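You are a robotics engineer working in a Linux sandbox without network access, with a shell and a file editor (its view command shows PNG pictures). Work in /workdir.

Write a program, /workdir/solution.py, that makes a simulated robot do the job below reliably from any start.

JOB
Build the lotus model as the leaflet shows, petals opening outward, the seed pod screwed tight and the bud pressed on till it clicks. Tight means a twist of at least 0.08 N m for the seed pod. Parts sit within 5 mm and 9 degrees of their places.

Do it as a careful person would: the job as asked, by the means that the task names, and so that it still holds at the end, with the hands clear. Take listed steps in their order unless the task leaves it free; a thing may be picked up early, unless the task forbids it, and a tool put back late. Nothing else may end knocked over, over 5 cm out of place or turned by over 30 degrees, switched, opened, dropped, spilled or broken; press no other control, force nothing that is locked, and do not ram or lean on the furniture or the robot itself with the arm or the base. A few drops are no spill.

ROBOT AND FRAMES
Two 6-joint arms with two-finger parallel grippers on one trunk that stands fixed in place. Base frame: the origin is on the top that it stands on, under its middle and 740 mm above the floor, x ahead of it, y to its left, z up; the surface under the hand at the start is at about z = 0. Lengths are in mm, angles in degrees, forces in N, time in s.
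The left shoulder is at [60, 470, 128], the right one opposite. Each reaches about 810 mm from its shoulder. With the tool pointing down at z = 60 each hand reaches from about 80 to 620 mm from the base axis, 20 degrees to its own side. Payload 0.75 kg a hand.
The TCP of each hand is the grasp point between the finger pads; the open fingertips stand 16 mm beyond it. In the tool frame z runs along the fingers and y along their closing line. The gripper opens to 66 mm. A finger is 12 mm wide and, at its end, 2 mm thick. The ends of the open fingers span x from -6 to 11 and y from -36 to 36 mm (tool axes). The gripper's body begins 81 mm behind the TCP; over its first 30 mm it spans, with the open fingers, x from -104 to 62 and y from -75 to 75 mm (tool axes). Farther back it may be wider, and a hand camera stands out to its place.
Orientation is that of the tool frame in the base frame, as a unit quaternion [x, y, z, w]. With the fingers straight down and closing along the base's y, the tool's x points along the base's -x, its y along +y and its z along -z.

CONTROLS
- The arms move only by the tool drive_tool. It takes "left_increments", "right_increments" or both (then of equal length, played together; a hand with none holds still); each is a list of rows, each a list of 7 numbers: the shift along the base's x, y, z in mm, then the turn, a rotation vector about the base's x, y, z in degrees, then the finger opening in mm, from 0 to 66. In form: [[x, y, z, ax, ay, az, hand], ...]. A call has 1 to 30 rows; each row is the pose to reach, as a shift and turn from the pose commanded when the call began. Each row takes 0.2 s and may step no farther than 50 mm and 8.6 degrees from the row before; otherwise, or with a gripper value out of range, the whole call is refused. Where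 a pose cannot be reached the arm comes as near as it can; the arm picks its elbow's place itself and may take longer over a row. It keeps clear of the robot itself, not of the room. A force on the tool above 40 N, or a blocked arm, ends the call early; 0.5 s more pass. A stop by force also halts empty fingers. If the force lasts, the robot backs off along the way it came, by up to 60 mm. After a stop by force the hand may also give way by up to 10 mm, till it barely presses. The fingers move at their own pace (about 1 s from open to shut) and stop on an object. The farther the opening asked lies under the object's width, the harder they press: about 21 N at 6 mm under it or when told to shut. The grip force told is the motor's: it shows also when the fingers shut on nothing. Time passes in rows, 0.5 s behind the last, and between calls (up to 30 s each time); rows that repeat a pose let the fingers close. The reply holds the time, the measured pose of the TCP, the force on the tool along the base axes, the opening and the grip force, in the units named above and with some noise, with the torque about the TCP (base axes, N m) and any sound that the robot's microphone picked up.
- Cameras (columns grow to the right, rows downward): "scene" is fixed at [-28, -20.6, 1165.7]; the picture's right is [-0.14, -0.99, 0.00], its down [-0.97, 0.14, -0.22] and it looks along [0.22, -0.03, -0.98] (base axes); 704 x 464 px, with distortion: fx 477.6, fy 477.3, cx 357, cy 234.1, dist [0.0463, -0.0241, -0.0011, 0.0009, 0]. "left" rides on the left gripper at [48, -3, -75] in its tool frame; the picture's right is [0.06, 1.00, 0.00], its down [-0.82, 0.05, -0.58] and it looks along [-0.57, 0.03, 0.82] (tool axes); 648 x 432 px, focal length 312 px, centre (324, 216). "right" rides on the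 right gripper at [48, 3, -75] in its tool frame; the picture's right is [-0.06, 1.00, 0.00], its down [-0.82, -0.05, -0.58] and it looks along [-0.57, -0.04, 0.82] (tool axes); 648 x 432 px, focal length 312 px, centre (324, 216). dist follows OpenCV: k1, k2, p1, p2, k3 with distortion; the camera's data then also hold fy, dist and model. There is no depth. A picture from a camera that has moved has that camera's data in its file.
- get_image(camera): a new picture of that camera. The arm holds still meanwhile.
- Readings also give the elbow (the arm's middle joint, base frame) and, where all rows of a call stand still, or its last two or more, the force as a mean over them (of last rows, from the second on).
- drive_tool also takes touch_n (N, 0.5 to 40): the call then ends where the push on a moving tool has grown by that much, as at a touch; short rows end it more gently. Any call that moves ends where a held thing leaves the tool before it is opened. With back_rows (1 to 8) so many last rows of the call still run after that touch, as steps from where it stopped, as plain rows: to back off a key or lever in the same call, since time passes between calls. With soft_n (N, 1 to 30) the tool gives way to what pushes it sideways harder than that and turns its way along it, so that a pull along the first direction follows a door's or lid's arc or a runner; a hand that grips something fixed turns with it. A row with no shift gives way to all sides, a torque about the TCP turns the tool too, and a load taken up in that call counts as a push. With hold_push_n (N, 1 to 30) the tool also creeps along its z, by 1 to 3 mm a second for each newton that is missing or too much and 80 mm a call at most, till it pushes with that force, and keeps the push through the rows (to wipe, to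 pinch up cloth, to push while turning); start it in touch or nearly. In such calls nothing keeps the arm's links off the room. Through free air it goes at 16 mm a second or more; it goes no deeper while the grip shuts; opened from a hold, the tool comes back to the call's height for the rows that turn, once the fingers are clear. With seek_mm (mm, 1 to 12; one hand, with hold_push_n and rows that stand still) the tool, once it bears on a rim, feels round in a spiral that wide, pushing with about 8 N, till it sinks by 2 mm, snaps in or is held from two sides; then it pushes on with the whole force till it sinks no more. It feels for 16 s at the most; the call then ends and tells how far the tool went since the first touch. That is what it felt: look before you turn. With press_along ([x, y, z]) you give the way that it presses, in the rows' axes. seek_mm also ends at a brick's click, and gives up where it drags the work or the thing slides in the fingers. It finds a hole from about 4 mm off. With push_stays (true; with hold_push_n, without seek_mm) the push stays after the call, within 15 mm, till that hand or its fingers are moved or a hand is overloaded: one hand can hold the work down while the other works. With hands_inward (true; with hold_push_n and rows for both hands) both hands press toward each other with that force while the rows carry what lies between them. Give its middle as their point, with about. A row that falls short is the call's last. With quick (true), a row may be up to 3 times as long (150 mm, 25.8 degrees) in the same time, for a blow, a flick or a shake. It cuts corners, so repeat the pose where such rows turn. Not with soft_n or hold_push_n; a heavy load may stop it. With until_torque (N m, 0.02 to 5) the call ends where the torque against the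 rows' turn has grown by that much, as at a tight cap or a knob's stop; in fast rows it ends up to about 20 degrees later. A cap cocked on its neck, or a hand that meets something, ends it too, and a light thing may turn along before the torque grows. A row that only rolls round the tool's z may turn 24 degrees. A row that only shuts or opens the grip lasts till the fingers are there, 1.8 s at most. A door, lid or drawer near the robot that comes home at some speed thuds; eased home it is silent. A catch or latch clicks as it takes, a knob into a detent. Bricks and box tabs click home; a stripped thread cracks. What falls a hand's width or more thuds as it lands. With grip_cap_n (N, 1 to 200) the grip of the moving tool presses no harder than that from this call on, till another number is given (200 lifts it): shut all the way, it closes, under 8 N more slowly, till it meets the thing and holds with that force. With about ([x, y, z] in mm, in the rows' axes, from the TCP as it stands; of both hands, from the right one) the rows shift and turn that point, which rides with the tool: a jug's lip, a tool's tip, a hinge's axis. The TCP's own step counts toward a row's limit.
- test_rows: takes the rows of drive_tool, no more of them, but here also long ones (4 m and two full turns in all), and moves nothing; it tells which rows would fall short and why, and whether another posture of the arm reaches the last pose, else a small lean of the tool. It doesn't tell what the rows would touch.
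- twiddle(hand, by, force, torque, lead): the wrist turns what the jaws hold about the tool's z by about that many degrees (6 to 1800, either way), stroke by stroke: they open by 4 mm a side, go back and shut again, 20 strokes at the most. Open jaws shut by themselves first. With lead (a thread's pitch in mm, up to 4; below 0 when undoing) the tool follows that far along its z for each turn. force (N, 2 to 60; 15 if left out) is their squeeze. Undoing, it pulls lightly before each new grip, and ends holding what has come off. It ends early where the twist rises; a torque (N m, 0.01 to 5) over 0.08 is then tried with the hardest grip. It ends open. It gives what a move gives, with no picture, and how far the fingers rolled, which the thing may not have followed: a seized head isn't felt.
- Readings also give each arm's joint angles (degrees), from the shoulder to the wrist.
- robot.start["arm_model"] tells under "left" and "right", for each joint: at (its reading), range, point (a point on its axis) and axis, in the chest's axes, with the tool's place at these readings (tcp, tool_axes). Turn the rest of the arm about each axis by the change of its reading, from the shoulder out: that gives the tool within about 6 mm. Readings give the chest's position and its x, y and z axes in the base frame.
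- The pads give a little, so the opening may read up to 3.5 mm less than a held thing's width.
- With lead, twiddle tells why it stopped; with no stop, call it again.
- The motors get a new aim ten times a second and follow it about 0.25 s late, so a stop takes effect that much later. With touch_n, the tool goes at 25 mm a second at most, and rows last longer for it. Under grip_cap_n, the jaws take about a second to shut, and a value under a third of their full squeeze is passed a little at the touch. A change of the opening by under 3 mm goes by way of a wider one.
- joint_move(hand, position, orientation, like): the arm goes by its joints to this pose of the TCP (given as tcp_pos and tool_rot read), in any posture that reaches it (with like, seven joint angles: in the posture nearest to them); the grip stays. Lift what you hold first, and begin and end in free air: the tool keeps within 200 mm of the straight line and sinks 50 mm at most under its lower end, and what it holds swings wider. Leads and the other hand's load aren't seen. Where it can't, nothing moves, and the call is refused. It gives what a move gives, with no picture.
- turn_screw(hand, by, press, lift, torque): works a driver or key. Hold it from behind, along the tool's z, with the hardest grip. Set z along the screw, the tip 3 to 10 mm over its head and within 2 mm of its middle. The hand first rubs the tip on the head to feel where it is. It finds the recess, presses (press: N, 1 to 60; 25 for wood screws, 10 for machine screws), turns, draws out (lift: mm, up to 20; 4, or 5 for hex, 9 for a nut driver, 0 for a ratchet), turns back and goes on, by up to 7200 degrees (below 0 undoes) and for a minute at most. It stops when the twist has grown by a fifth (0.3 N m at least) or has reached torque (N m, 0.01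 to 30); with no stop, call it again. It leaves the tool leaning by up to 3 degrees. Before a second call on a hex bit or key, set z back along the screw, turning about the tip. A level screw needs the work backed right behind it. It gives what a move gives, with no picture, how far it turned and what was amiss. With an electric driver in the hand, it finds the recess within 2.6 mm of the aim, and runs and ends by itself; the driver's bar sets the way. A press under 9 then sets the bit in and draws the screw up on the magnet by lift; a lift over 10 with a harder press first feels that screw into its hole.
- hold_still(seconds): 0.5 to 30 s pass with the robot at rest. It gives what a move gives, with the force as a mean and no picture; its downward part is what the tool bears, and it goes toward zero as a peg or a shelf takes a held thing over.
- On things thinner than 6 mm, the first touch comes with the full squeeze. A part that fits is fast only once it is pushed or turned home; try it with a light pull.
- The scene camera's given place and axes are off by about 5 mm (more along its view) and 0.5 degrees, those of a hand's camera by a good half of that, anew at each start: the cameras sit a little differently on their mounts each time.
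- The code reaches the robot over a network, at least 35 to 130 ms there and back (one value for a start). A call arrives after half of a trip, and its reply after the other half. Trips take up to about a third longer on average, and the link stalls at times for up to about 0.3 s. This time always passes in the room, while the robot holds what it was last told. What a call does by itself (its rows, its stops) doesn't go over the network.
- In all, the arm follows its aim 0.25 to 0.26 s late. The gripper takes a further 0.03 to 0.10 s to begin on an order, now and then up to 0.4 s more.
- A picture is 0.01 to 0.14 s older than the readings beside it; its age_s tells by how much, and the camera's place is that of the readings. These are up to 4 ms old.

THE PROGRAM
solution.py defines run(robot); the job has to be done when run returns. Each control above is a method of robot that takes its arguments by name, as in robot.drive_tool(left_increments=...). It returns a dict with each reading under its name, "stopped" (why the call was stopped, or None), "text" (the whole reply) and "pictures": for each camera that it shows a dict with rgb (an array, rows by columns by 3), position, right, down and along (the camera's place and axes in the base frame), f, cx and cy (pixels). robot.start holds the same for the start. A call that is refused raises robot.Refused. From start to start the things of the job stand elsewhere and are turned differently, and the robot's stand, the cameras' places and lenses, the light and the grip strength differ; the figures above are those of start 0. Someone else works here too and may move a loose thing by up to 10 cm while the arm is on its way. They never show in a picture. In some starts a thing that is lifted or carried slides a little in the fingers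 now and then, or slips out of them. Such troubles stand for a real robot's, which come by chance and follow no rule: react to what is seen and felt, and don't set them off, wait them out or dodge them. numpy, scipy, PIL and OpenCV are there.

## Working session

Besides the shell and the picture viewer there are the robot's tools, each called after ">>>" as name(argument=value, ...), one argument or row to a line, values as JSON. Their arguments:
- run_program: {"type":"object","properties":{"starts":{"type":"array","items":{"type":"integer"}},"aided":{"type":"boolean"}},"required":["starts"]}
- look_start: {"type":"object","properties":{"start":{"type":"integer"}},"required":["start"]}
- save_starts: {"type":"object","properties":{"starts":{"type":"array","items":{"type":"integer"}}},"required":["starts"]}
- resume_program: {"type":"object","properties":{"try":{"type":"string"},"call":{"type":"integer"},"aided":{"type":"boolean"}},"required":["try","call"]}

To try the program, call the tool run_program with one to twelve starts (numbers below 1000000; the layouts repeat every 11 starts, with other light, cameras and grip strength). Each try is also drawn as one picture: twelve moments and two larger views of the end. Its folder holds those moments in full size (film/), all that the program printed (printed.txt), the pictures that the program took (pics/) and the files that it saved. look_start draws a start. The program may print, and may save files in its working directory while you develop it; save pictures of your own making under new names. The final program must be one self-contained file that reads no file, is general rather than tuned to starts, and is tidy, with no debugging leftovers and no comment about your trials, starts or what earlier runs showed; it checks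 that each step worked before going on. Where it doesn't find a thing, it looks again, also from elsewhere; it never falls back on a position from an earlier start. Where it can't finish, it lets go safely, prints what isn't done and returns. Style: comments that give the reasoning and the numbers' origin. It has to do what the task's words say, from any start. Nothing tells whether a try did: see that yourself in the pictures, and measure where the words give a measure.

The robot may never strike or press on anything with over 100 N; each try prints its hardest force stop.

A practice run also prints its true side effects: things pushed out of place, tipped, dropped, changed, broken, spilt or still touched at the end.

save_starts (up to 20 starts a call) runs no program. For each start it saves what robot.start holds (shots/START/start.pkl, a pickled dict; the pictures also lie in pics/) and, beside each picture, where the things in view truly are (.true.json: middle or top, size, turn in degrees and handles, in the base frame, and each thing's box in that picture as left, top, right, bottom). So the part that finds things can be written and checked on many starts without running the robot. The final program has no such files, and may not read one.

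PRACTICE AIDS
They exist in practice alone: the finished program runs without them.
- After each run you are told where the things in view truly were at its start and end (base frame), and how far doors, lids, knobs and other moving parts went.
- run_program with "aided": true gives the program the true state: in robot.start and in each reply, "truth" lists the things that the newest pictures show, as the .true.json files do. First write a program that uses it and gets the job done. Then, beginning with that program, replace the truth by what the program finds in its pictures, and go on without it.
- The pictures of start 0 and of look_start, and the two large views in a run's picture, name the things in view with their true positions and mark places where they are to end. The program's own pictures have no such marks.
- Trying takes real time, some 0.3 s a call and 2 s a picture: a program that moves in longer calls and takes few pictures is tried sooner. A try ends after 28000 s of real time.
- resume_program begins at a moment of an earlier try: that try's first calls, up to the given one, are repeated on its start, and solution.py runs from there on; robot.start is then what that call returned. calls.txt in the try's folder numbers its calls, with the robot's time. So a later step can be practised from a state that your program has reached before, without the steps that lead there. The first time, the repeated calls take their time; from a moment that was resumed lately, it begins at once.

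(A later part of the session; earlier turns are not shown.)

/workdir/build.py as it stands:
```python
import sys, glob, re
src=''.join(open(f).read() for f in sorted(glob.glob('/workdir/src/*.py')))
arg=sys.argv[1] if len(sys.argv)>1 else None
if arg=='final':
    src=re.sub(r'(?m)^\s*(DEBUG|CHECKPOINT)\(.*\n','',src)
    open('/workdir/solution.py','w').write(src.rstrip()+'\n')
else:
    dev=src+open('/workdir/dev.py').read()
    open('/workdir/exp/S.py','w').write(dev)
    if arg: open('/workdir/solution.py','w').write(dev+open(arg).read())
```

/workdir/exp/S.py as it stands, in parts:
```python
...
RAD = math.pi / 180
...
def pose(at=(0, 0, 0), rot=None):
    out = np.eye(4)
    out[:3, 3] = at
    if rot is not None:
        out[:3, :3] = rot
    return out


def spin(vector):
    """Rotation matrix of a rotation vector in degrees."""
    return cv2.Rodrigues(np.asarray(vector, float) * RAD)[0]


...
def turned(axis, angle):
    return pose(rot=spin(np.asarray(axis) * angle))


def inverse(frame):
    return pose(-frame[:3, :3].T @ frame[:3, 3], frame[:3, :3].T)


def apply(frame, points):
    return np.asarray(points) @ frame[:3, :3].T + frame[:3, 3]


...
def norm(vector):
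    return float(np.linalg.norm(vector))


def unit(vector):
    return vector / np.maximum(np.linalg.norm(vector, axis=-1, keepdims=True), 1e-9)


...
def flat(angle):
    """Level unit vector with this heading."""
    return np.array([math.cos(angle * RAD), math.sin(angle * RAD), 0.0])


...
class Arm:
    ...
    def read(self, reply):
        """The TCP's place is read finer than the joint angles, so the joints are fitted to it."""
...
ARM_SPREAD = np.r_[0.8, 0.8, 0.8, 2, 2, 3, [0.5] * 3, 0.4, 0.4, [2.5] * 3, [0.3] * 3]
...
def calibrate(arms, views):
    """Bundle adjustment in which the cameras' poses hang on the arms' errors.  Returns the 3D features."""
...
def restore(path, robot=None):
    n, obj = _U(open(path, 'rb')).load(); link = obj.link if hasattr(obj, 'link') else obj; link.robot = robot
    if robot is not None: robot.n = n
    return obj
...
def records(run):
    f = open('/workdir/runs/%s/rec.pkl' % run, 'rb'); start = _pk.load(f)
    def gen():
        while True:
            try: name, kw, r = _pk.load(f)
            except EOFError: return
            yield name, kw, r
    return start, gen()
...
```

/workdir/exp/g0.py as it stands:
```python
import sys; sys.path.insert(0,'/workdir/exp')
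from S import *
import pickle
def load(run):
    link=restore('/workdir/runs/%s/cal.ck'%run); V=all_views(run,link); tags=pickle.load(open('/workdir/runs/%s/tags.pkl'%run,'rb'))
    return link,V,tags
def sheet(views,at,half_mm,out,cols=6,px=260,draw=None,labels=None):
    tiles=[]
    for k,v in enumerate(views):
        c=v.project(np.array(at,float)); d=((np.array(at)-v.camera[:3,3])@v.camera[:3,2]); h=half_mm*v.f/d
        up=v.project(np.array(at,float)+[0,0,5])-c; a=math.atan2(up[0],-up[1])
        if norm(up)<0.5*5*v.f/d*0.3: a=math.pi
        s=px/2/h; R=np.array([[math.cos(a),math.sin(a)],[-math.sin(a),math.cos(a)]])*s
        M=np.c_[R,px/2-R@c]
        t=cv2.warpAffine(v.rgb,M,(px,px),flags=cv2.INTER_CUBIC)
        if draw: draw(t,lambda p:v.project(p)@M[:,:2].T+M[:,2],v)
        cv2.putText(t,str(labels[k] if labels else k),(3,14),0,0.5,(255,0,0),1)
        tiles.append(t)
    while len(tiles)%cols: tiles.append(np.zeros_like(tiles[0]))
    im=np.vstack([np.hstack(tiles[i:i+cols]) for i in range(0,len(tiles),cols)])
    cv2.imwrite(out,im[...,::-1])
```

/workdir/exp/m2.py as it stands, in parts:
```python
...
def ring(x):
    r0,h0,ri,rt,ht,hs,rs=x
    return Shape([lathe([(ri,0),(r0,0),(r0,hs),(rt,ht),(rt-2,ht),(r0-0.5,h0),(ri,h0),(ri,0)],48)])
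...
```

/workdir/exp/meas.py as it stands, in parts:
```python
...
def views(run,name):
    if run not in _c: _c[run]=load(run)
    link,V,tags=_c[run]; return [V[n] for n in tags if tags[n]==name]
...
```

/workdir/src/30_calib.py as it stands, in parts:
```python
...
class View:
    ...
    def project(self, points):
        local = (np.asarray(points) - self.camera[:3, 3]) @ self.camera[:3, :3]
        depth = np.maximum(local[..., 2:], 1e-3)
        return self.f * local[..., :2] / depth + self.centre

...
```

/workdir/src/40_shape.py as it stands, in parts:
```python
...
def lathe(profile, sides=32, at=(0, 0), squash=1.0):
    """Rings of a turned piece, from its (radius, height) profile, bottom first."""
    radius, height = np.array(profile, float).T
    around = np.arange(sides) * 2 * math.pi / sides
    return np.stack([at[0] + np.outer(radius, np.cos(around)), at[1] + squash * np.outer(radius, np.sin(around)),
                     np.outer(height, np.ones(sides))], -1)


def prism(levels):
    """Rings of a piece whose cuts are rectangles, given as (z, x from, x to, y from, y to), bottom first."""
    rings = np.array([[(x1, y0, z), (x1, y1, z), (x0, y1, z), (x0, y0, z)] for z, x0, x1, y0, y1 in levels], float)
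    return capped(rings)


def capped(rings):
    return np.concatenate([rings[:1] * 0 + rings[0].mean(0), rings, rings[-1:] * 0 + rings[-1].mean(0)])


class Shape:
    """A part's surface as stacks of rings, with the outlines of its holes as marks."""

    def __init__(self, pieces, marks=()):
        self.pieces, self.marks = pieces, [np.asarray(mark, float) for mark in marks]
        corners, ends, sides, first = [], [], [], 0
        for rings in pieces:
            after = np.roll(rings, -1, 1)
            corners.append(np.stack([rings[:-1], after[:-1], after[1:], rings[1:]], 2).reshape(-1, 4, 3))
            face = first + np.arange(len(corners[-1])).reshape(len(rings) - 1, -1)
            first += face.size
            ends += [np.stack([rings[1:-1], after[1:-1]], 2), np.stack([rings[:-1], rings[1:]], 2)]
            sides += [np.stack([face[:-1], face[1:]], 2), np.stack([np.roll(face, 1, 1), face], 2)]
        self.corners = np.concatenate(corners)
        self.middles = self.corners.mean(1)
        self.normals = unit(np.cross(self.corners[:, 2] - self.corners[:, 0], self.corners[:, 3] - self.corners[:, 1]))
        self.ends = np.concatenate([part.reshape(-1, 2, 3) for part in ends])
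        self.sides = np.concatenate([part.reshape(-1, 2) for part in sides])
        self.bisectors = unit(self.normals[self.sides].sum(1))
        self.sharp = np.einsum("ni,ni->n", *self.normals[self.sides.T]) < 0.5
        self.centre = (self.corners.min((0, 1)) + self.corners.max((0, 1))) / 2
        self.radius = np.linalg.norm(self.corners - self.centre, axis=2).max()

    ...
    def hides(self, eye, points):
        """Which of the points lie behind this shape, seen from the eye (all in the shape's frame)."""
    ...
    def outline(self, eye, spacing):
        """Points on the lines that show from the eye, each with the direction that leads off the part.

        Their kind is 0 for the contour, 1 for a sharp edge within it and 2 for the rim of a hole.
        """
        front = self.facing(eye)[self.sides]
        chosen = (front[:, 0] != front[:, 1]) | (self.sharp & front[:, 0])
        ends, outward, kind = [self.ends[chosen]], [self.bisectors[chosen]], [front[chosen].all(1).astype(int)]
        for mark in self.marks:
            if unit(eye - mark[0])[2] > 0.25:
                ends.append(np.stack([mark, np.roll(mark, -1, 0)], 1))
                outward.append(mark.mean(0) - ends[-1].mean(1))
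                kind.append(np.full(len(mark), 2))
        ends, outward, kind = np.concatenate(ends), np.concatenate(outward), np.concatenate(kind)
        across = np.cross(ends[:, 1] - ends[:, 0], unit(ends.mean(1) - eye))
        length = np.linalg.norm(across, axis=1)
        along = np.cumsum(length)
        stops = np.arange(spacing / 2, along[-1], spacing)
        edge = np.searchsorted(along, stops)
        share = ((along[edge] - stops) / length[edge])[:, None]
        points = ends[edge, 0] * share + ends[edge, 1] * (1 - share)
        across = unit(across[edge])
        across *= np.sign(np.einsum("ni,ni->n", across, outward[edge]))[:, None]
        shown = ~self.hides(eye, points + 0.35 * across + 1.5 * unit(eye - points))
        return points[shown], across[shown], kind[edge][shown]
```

```bash
cd /workdir
cat >> exp/g0.py <<'E'
def truth(run):
    st,g=records(run); seen={}
    def add(ts):
        for t in ts or []: seen.setdefault((t['name'],round(t['centre'][0]/8),round(t['centre'][1]/8)) if 'petal' in t['name'] else t['name'],t)
    add(st.get('truth'))
    for n,(name,kw,r) in enumerate(g):
        if n>62: break
        add(r.get('truth'))
    return list(seen.values())
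E
cat > exp/c1.py <<'E'
from g0 import *
import S
S.ARM_SPREAD[6:9]=1.5
for s in sys.argv[1:]:
    link=restore('/workdir/runs/009_start%s/raw.ck'%s); S.DEBUG=lambda *a,**k:print(s,k['errors'][:,[0,1,2,6,7,8,9,10]].ravel().round(1),k['n'],round(k['px'],2),(k['per']>10).sum())
    link.pts=calibrate(link.arms,link.views); pickle.dump((63,link),open('/workdir/runs/009_start%s/cal.ck'%s,'wb'))
E
cd exp; export OMP_NUM_THREADS=1 OPENBLAS_NUM_THREADS=1; (python3 c1.py 11 12 13 14 15 16 & python3 c1.py 17 18 19 20 21; wait); python3 - <<'E'
from g0 import *
ims=[]
for s in range(11,22):
    link=restore('/workdir/runs/009_start%d/cal.ck'%s)
    for k in (2,17): ims.append(cv2.resize(link.views[k].rgb[::-1,::-1,::-1],(390,260),interpolation=cv2.INTER_AREA))
ims+=[ims[0]*0]*2
cv2.imwrite('../v/a.png',np.vstack([np.hstack(ims[i:i+4]) for i in range(0,24,4)]))
E
```

```text
17 [ 0.9  0.5 -0.6  0.2  1.6 -0.3 -0.  -0.1 -0.1  0.2 -0.1 -0.2 -1.6  0.3  0.4  0.1] 3918 0.25 24
18 [ 0.7 -0.4 -0.1  0.1  0.8 -0.1  0.   0.3 -0.1 -0.   0.1 -0.1 -0.8  0.1  0.1 -0.3] 1829 0.21 20
19 [-0.1 -0.3 -0.2 -0.   0.2 -0.2  0.1  0.4 -0.   0.5  0.1  0.  -0.2  0.2  0.1 -0.4] 2318 0.22 20
20 [ 0.7 -0.1 -0.1  0.1  0.4  0.1 -0.1  0.3 -0.2  0.3  0.3 -0.1 -0.4 -0.1 -0.  -0.3] 2782 0.24 23
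21 [ 1.  -0.1 -0.3 -0.   2.6 -0.1 -0.1  0.2 -1.1  0.2  0.3  0.  -2.6  0.1  0.2 -0.2] 2244 0.24 22
11 [ 0.6  0.1  0.   0.4 -0.7  0.2 -0.  -0.1  1.4 -0.3  0.3 -0.4  0.7 -0.2 -0.2  0.1] 2848 0.23 24
12 [-0.5  0.3 -0.4 -0.  -0.4 -0.   0.1  0.1  0.4  0.5 -0.5  0.   0.4  0.  -0.1 -0.1] 2909 0.24 22
13 [ 0.2 -0.4 -0.4  0.1  0.9 -0.1  0.   0.4  0.1  0.1 -0.  -0.1 -0.9  0.1  0.1 -0.4] 3598 0.24 25
14 [-0.8  0.6 -0.1 -0.2 -0.8 -0.   0.1 -0.3 -0.2  0.1 -0.   0.2  0.8  0.  -0.   0.3] 1204 0.22 19
15 [-0.2  0.3 -0.5  0.2 -2.2  0.2 -0.   0.   1.1 -0.   0.2 -0.2  2.2 -0.2 -0.2 -0. ] 2468 0.22 23
16 [ 1.8  0.  -0.1  0.1  4.5  0.  -0.2 -0.1 -1.3 -0.2 -0.2 -0.1 -4.5 -0.   0.2  0.1] 1483 0.23 22
```

View /workdir/v/a.png

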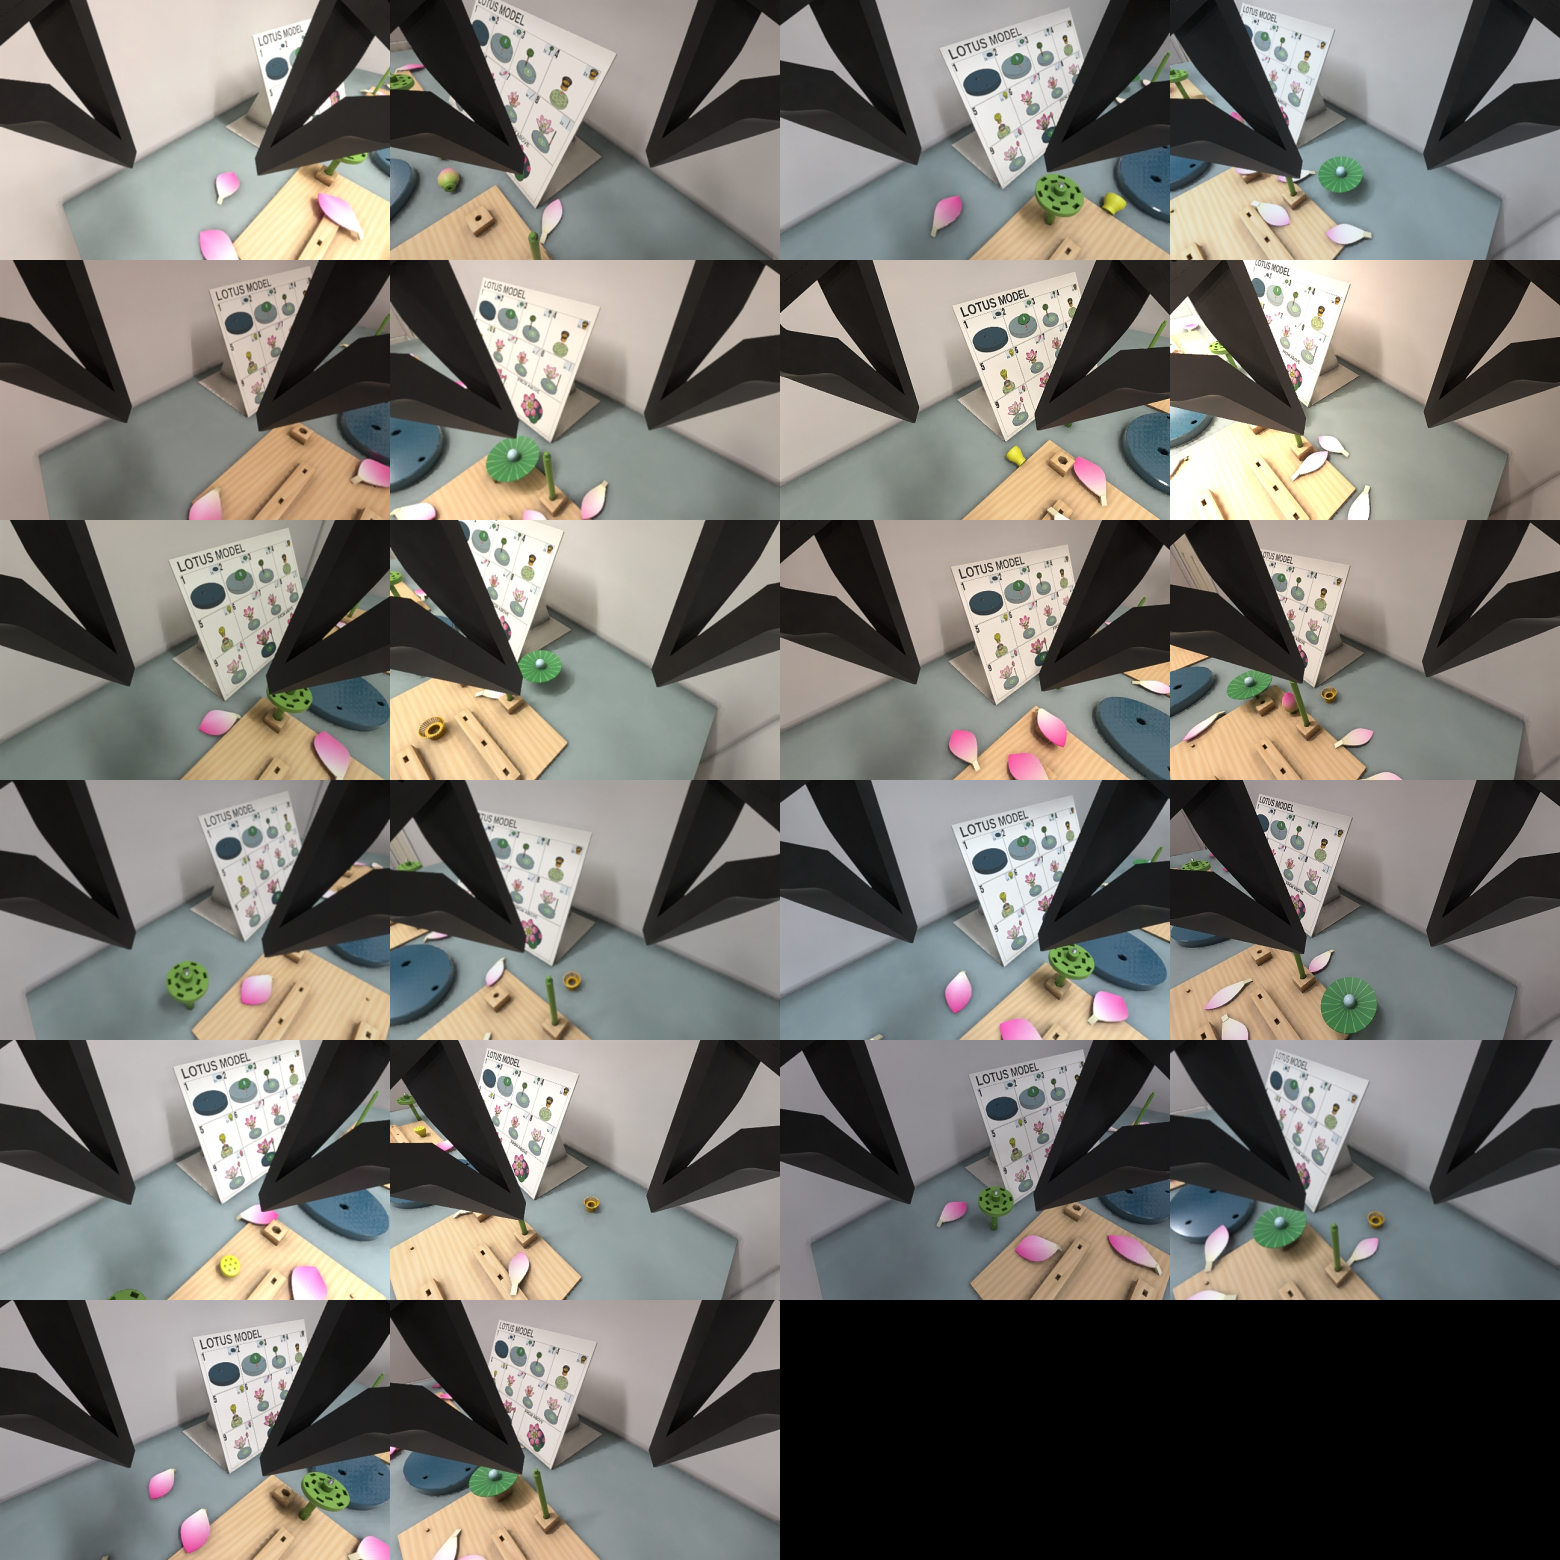

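```bash
cd /workdir && python3 - <<'E'
p='/workdir/src/40_shape.py'; s=open(p).read()
s=s.replace('''    def __init__(self, pieces, marks=()):
''','''    def __init__(self, pieces, marks=(), back=None):
''')
s=s.replace('''        self.centre = (self.corners''','''        # On a thin part the edges of the back face hardly show beside the rim, so they are left out.
        area = np.linalg.norm(np.cross(*(self.corners[:, 2:] - self.corners[:, :2]).transpose(1, 0, 2)), axis=1)
        self.sides = np.take_along_axis(self.sides, np.argsort(area[self.sides], 1), 1)
        self.faint = self.sharp & (self.normals[self.sides[:, 1]] @ (np.zeros(3) if back is None else back) > 0.3)
        self.centre = (self.corners''')
s=s.replace('''        chosen = (front[:, 0] != front[:, 1]) | (self.sharp & front[:, 0])
''','''        chosen = ((front[:, 0] != front[:, 1]) | (self.sharp & front[:, 0])) & ~(self.faint & front[:, 0])
''')
s+='''
    def skin(self, spacing):
        """Points all over the surface, about that far apart, and their normals."""
        points, normals = [], []
        for quad, normal in zip(self.corners, self.normals):
            a, b = (np.linspace(0, 1, 2 + int(max(norm(quad[i] - quad[j]), norm(quad[k] - quad[m])) * 2 / spacing))
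                    for i, j, k, m in ((0, 1, 2, 3), (0, 3, 1, 2)))
            a, b = a[:, None, None], b[None, :, None]
            points.append(((quad[0] * (1 - a) + quad[1] * a) * (1 - b) + (quad[3] * (1 - a) + quad[2] * a) * b).reshape(-1, 3))
            normals.append(np.tile(normal, (len(points[-1]), 1)))
        points, normals = np.concatenate(points), np.concatenate(normals)
        kept = np.unique(np.round(points / spacing), axis=0, return_index=True)[1]
        return points[kept], normals[kept]
'''
open(p,'w').write(s)
E
cat > src/45_parts.py <<'E'


# ---------------------------------------------------------------- the parts
# All sizes are measured on the parts in close pictures.  A part's origin is the middle of its foot,
# and its z points up when it sits in the model.

def circle(at, radius, sides, z):
    return lathe([(radius, z)], sides, at)[0]


def slot_frame(radius, angle):
    return turned(Z, angle) @ pose((radius, 0, HUB_TOP))


BASE_TOP = 26.0
HOLES = {"stem": (-30.0, 12.0), "leaf": (33.8, -45.8), "stalk": (79.0, 24.0)}
HUB_TOP, POST_TOP, STUD_TOP, STALK_SHOULDER, STALK_TOP = 93.6, 107.7, 115.6, 135.0, 143.0
SLOTS = {"large": [slot_frame(27.53, 30 + 60 * k) for k in range(6)],
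         "small": [slot_frame(17.82, 60 * k) for k in range(6)]}
SLOT_MOUTH = np.array([(2.72, -5.22, 0), (2.72, 5.22, 0), (-2.72, 5.22, 0), (-2.72, -5.22, 0)])


class Blade:
    """A petal: a cupped blade on a flat tab.  The blade leans toward +x, its hollow side facing -x."""
    STATIONS = np.array([0, .1, .2, .3, .4, .5, .6, .7, .8, .88, .95, 1])
    THICK, TAB_THICK, TAB_WIDE = 2.4, 3.4, 8.85

    def __init__(self, tab, knee, length, lean, cup, half_widths):
        self.tab, self.cup, self.half_widths = tab, cup, half_widths
        self.share = np.linspace(0, 1, 101)
        self.lean = np.polyval(lean, self.share - 0.5) * RAD
        steps = np.stack([np.sin(self.lean), 0 * self.lean, np.cos(self.lean)], 1) * length / 100
        self.spine = [knee[0], 0, knee[1]] + np.cumsum(steps, 0) - steps

    def cut(self, share, across):
        """Points of the hollow face at this share of the length (across: -1 to 1), and its normal there."""
        k = int(round(share * 100))
        normal = np.array([-math.cos(self.lean[k]), 0, math.sin(self.lean[k])])
        y = np.asarray(across, float) * np.interp(share, self.STATIONS, self.half_widths)
        return self.spine[k] + np.outer(y, Y) + np.outer(np.polyval(self.cup, share - 0.5) * y ** 2, normal), normal

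    def shape(self):
        cuts = [self.cut(share, np.linspace(-1, 1, 7)) for share in self.STATIONS]
        rings = np.array([np.vstack([face - normal * self.THICK, face[::-1]]) for face, normal in cuts])
        tab = [(z, -self.TAB_THICK / 2, self.TAB_THICK / 2, -self.TAB_WIDE / 2, self.TAB_WIDE / 2) for z in (0, self.tab)]
        return Shape([prism(tab), capped(rings)], back=X)


BLADES = {"large": Blade(15.7, (-1.26, 15.3), 78.2, (-11.7, -33.8, 54.5), (0.0021, 0.0142),
                         (4.8, 10.35, 15.5, 20.1, 23.5, 25.25, 24.95, 22.35, 17.6, 12.2, 6.2, 0.3)),
          "small": Blade(16.2, (-0.96, 15.5), 65.3, (-9.9, -30.1, 25.9), (0.0013, 0.0145),
                         (5.3, 8.35, 11.3, 13.9, 15.8, 16.65, 16.3, 14.55, 11.45, 7.95, 4.1, 0.3))}

SHAPES = {
    "base": Shape([lathe([(0, 0), (100, 0), (100, 23.6), (97.6, BASE_TOP), (0, BASE_TOP)], 64, squash=0.76)],
                  [circle(HOLES["stem"], 9.76, 6, BASE_TOP), circle(HOLES["leaf"], 5.5, 16, BASE_TOP),
                   circle(HOLES["stalk"], 6.7, 16, BASE_TOP)]),
    "leaf": Shape([lathe([(0, 0), (3.9, 0), (3.9, 43), (44.4, 49.2), (44.4, 50.9), (8.66, 46.5), (8.66, 58.1),
                          (7.5, 61.6), (4.3, 65.1), (0, 66.2)], 40)], back=-Z),
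    "stem": Shape([lathe([(0, 0), (7.9, 0), (7.9, 21.8), (0, 21.8)], 6),
                   lathe([(6.2, 21.8), (6.2, 79.6), (29.3, 79.6), (32.9, 83.2), (32.9, 92.7), (31.9, HUB_TOP), (7.9, HUB_TOP),
                          (7.9, 106.7), (6.9, POST_TOP), (2.75, POST_TOP), (2.75, 114.8), (1.9, STUD_TOP), (0, STUD_TOP)], 40)],
                  [apply(slot, SLOT_MOUTH) for slots in SLOTS.values() for slot in slots]),
    "ring": Shape([lathe([(8.4, 0), (12.2, 0), (12.2, 12.3), (17.8, 23.7), (15.8, 23.7), (11.7, 14.3), (8.4, 14.3), (8.4, 0)], 24)]),
    "pod": Shape([lathe([(0, 0), (9.65, 0), (9.65, 8), (15.85, 20.8), (15.85, 30.6), (14.75, 31.7), (0, 31.7)], 24)]),
    "stalk": Shape([lathe([(0, 0), (4.9, 0), (4.9, STALK_SHOULDER), (2.95, STALK_SHOULDER), (2.95, 142), (1.95, STALK_TOP),
                           (0, STALK_TOP)], 16)]),
    "bud": Shape([lathe([(0, 0), (8.45, 0), (8.45, 9.1), (14, 15.1), (16.6, 25.5), (16.5, 32), (14.6, 38.1), (12.5, 44.1),
                         (8.7, 50.1), (5.1, 55.1), (0, 60.4)], 24)]),
    "large": BLADES["large"].shape(), "small": BLADES["small"].shape()}


def fingers(opening):
    """The two fingers in the tool frame: they taper to 10 x 1.7 mm, and their pads toe in by 5 degrees."""
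    levels = [(z, -2 - 0.32 * (16 - z), 8.2 + 0.28 * (16 - z), opening / 2 + 0.09 * (16 - z), opening / 2 + 0.09 * (16 - z) + thick)
              for z, thick in ((-66, 24), (-52, 21), (-30, 17.5), (-8, 10), (16, 1.7))]
    rings = prism(levels)
    return Shape([rings, (rings * [1, -1, 1])[:, ::-1]])
E
python3 build.py; cd exp; export OMP_NUM_THREADS=1 OPENBLAS_NUM_THREADS=1; cat > c2.py <<'E'
from g0 import *
import collections
C=collections.defaultdict(list); W=[]
for s in range(11,22):
    run='009_start%d'%s; link=restore('/workdir/runs/%s/cal.ck'%run); tr=truth(run)
    st=[t for t in tr if 'stalk' in t['name']][0]['centre']
    for arm in link.arms:
        vs=[v for v in link.views if v.arm is arm]
        px=np.concatenate([v.rgb[5:130:5,::5].reshape(-1,3) for v in vs]).astype(float); l=np.log(px+5); u=l[:,0]-l[:,1]; w=l[:,2]-l[:,1]
        m=(abs(u+0.06)<0.17)&(abs(w)<0.2)&(px.max(1)>45)&(px.max(1)<240); white=np.median(px[m],0); W.append(white)
        def samp(name,P):
            P=np.array(P,float)
            for v in vs:
                q=v.project(P); e=v.camera[:3,3]; it=inverse(v.tool)
                ok=(q>3).all(1)&(q<[644,428]).all(1)&(unit(e-P)[:,2]>0.6)&~fingers(62).hides(apply(it,e),apply(it,P))
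                c=v.rgb[q[ok,1].astype(int),q[ok,0].astype(int)]; l=np.log(c/white+0.05); C[name]+=list(np.c_[l[:,0]-l[:,1],l[:,2]-l[:,1],l[:,1],c.min(1)])
        for t in tr:
            c=np.array(t['centre']); n=t['name']; ring=lambda r,z:[c+flat(a)*r+Z*z for a in range(0,360,30)]
            if 'stem' in n: samp('stem',ring(22,35.6))
            if 'leaf' in n: samp('leaf',ring(28,16))
            if 'base' in n: samp('base',ring(50,13))
            if 'ring' in n: samp('ring',ring(12,5))
            if 'stalk' in n: samp('wood',[(st[0]-110+a,st[1]+90+b,8) for a in (-20,0,20) for b in (0,30)]+[(st[0]-120+a,st[1]+600+b,8) for a in (-20,0,20) for b in (0,30)]); samp('table',[(x,y,0) for x in (100,580) for y in (-450,-250,-150,250,450)])
            if 'petal' in n and c[2]<4:
                k=n.split()[0]; R=spin(Z*(t['yaw']))@spin(Y*t['tilt']); sh=SHAPES[k]
                if t['tilt'] in (42,67):
                    best=None
                    for yaw in range(0,360,10):
                        R=spin(Z*yaw)@spin(Y*t['tilt']); T=pose(c-R@sh.centre,R); P=apply(T,BLADES[k].spine[[10,30,60,80]]); sc=0
                        for v in vs:
                            q=v.project(P)
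                            if (q>3).all() and (q<[644,135]).all(): cc=v.rgb[q[:,1].astype(int),q[:,0].astype(int)].astype(float); sc+=(cc[2:,0]-cc[2:,1]).sum()+cc[:2,0].sum()
                        if best is None or sc>best[0]: best=(sc,T)
                    if best[0]>0:
                        for i in (15,35,55,75): samp(k+str(i),apply(best[1],BLADES[k].spine[[i]]))
print(np.array(W).astype(int).tolist())
for k in sorted(C): a=np.array(C[k]); print('%-8s'%k,len(a),*[np.percentile(a[:,i],[5,20,50,80,95]) for i in range(3)],(a[:,3]>235).mean().round(2))
E
python3 c2.py
```

```text
[[167, 177, 172], [130, 138, 136], [139, 154, 157], [138, 154, 159], [130, 131, 126], [142, 148, 143], [140, 147, 140], [156, 156, 144], [133, 145, 138], [149, 158, 151], [135, 140, 134], [136, 139, 133], [148, 161, 162], [127, 139, 138], [133, 151, 156], [130, 135, 136], [158, 173, 175], [143, 152, 151], [112, 124, 131], [117, 130, 137], [142, 154, 157], [137, 146, 146]]
base     1560 [-0.34 -0.31 -0.26 -0.21 -0.11] [0.1  0.13 0.15 0.17 0.18] [-0.62 -0.49 -0.37 -0.26  0.01] 0.0
large15  160 [0.06 0.1  0.18 0.26 0.62] [-0.06 -0.03 -0.    0.05  0.32] [-0.08  0.22  0.4   0.45  0.51] 0.19
large35  157 [0.07 0.2  0.31 0.38 0.46] [-0.01  0.08  0.13  0.17  0.23] [0.01 0.17 0.28 0.38 0.44] 0.1
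large55  158 [0.15 0.31 0.42 0.52 0.59] [0.07 0.16 0.22 0.25 0.3 ] [-0.12  0.01  0.15  0.25  0.37] 0.03
large75  158 [0.01 0.34 0.61 0.75 0.85] [-0.    0.19  0.34  0.41  0.47] [-0.41 -0.24 -0.08  0.07  0.26] 0.01
leaf     567 [-0.56 -0.54 -0.47 -0.38 -0.3 ] [-0.54 -0.5  -0.46 -0.4  -0.3 ] [-0.21 -0.07  0.03  0.12  0.21] 0.0
ring     803 [0.02 0.21 0.28 0.34 0.41] [-2.22 -1.3  -0.84 -0.41 -0.1 ] [-0.81 -0.49 -0.14  0.1   0.31] 0.0
small15  181 [0.   0.06 0.11 0.14 0.19] [-0.16 -0.13 -0.04  0.04  0.08] [0.31 0.4  0.47 0.52 0.56] 0.24
small35  181 [0.   0.07 0.11 0.15 0.18] [-0.07 -0.02  0.    0.03  0.07] [0.29 0.39 0.48 0.52 0.56] 0.34
small55  188 [0.   0.06 0.12 0.19 0.23] [-0.06 -0.01  0.02  0.05  0.07] [0.16 0.33 0.45 0.52 0.57] 0.29
small75  188 [-0.    0.01  0.16  0.28  0.33] [-0.12  0.    0.07  0.12  0.14] [-0.26  0.02  0.28  0.41  0.52] 0.1
stem     923 [-0.44 -0.25 -0.21 -0.18 -0.14] [-1.42 -0.8  -0.71 -0.62 -0.49] [-1.09 -0.43  0.02  0.18  0.25] 0.0
table    523 [-0.14 -0.02 -0.    0.1   0.23] [-0.42 -0.04 -0.01  0.01  0.02] [-0.82 -0.16  0.03  0.23  0.47] 0.02
wood     1154 [0.09 0.2  0.24 0.26 0.28] [-0.3  -0.28 -0.25 -0.22 -0.03] [-0.01  0.14  0.27  0.36  0.51] 0.01
```

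```bash
cd /workdir && ls && ls src exp && wc -l src/*
```

```text
build.py
dev.py
exp
pics
runs
shots
solution.py
src
start0
v
exp:
S.py
an1.py
an2.py
an3.py
an4.py
an5.py
c1.py
c2.py
design.py
dry.py
e1.py
e2.py
e3.py
e4.py
e5.py
e6.py
g0.py
g1.py
g2.py
g3.py
kin.py
lib0.py
m1.py
m10.py
m2.py
m3.py
m4.py
m5.py
m6.py
m7.py
m8.py
m9.py
meas.py
mont.py
petal.pkl
px.py
sfm.py
t1.py

src:
00_head.py
10_geometry.py
20_arm.py
30_calib.py
40_shape.py
45_parts.py
   22 src/00_head.py
   75 src/10_geometry.py
  272 src/20_arm.py
  203 src/30_calib.py
  101 src/40_shape.py
   78 src/45_parts.py
  751 total
```

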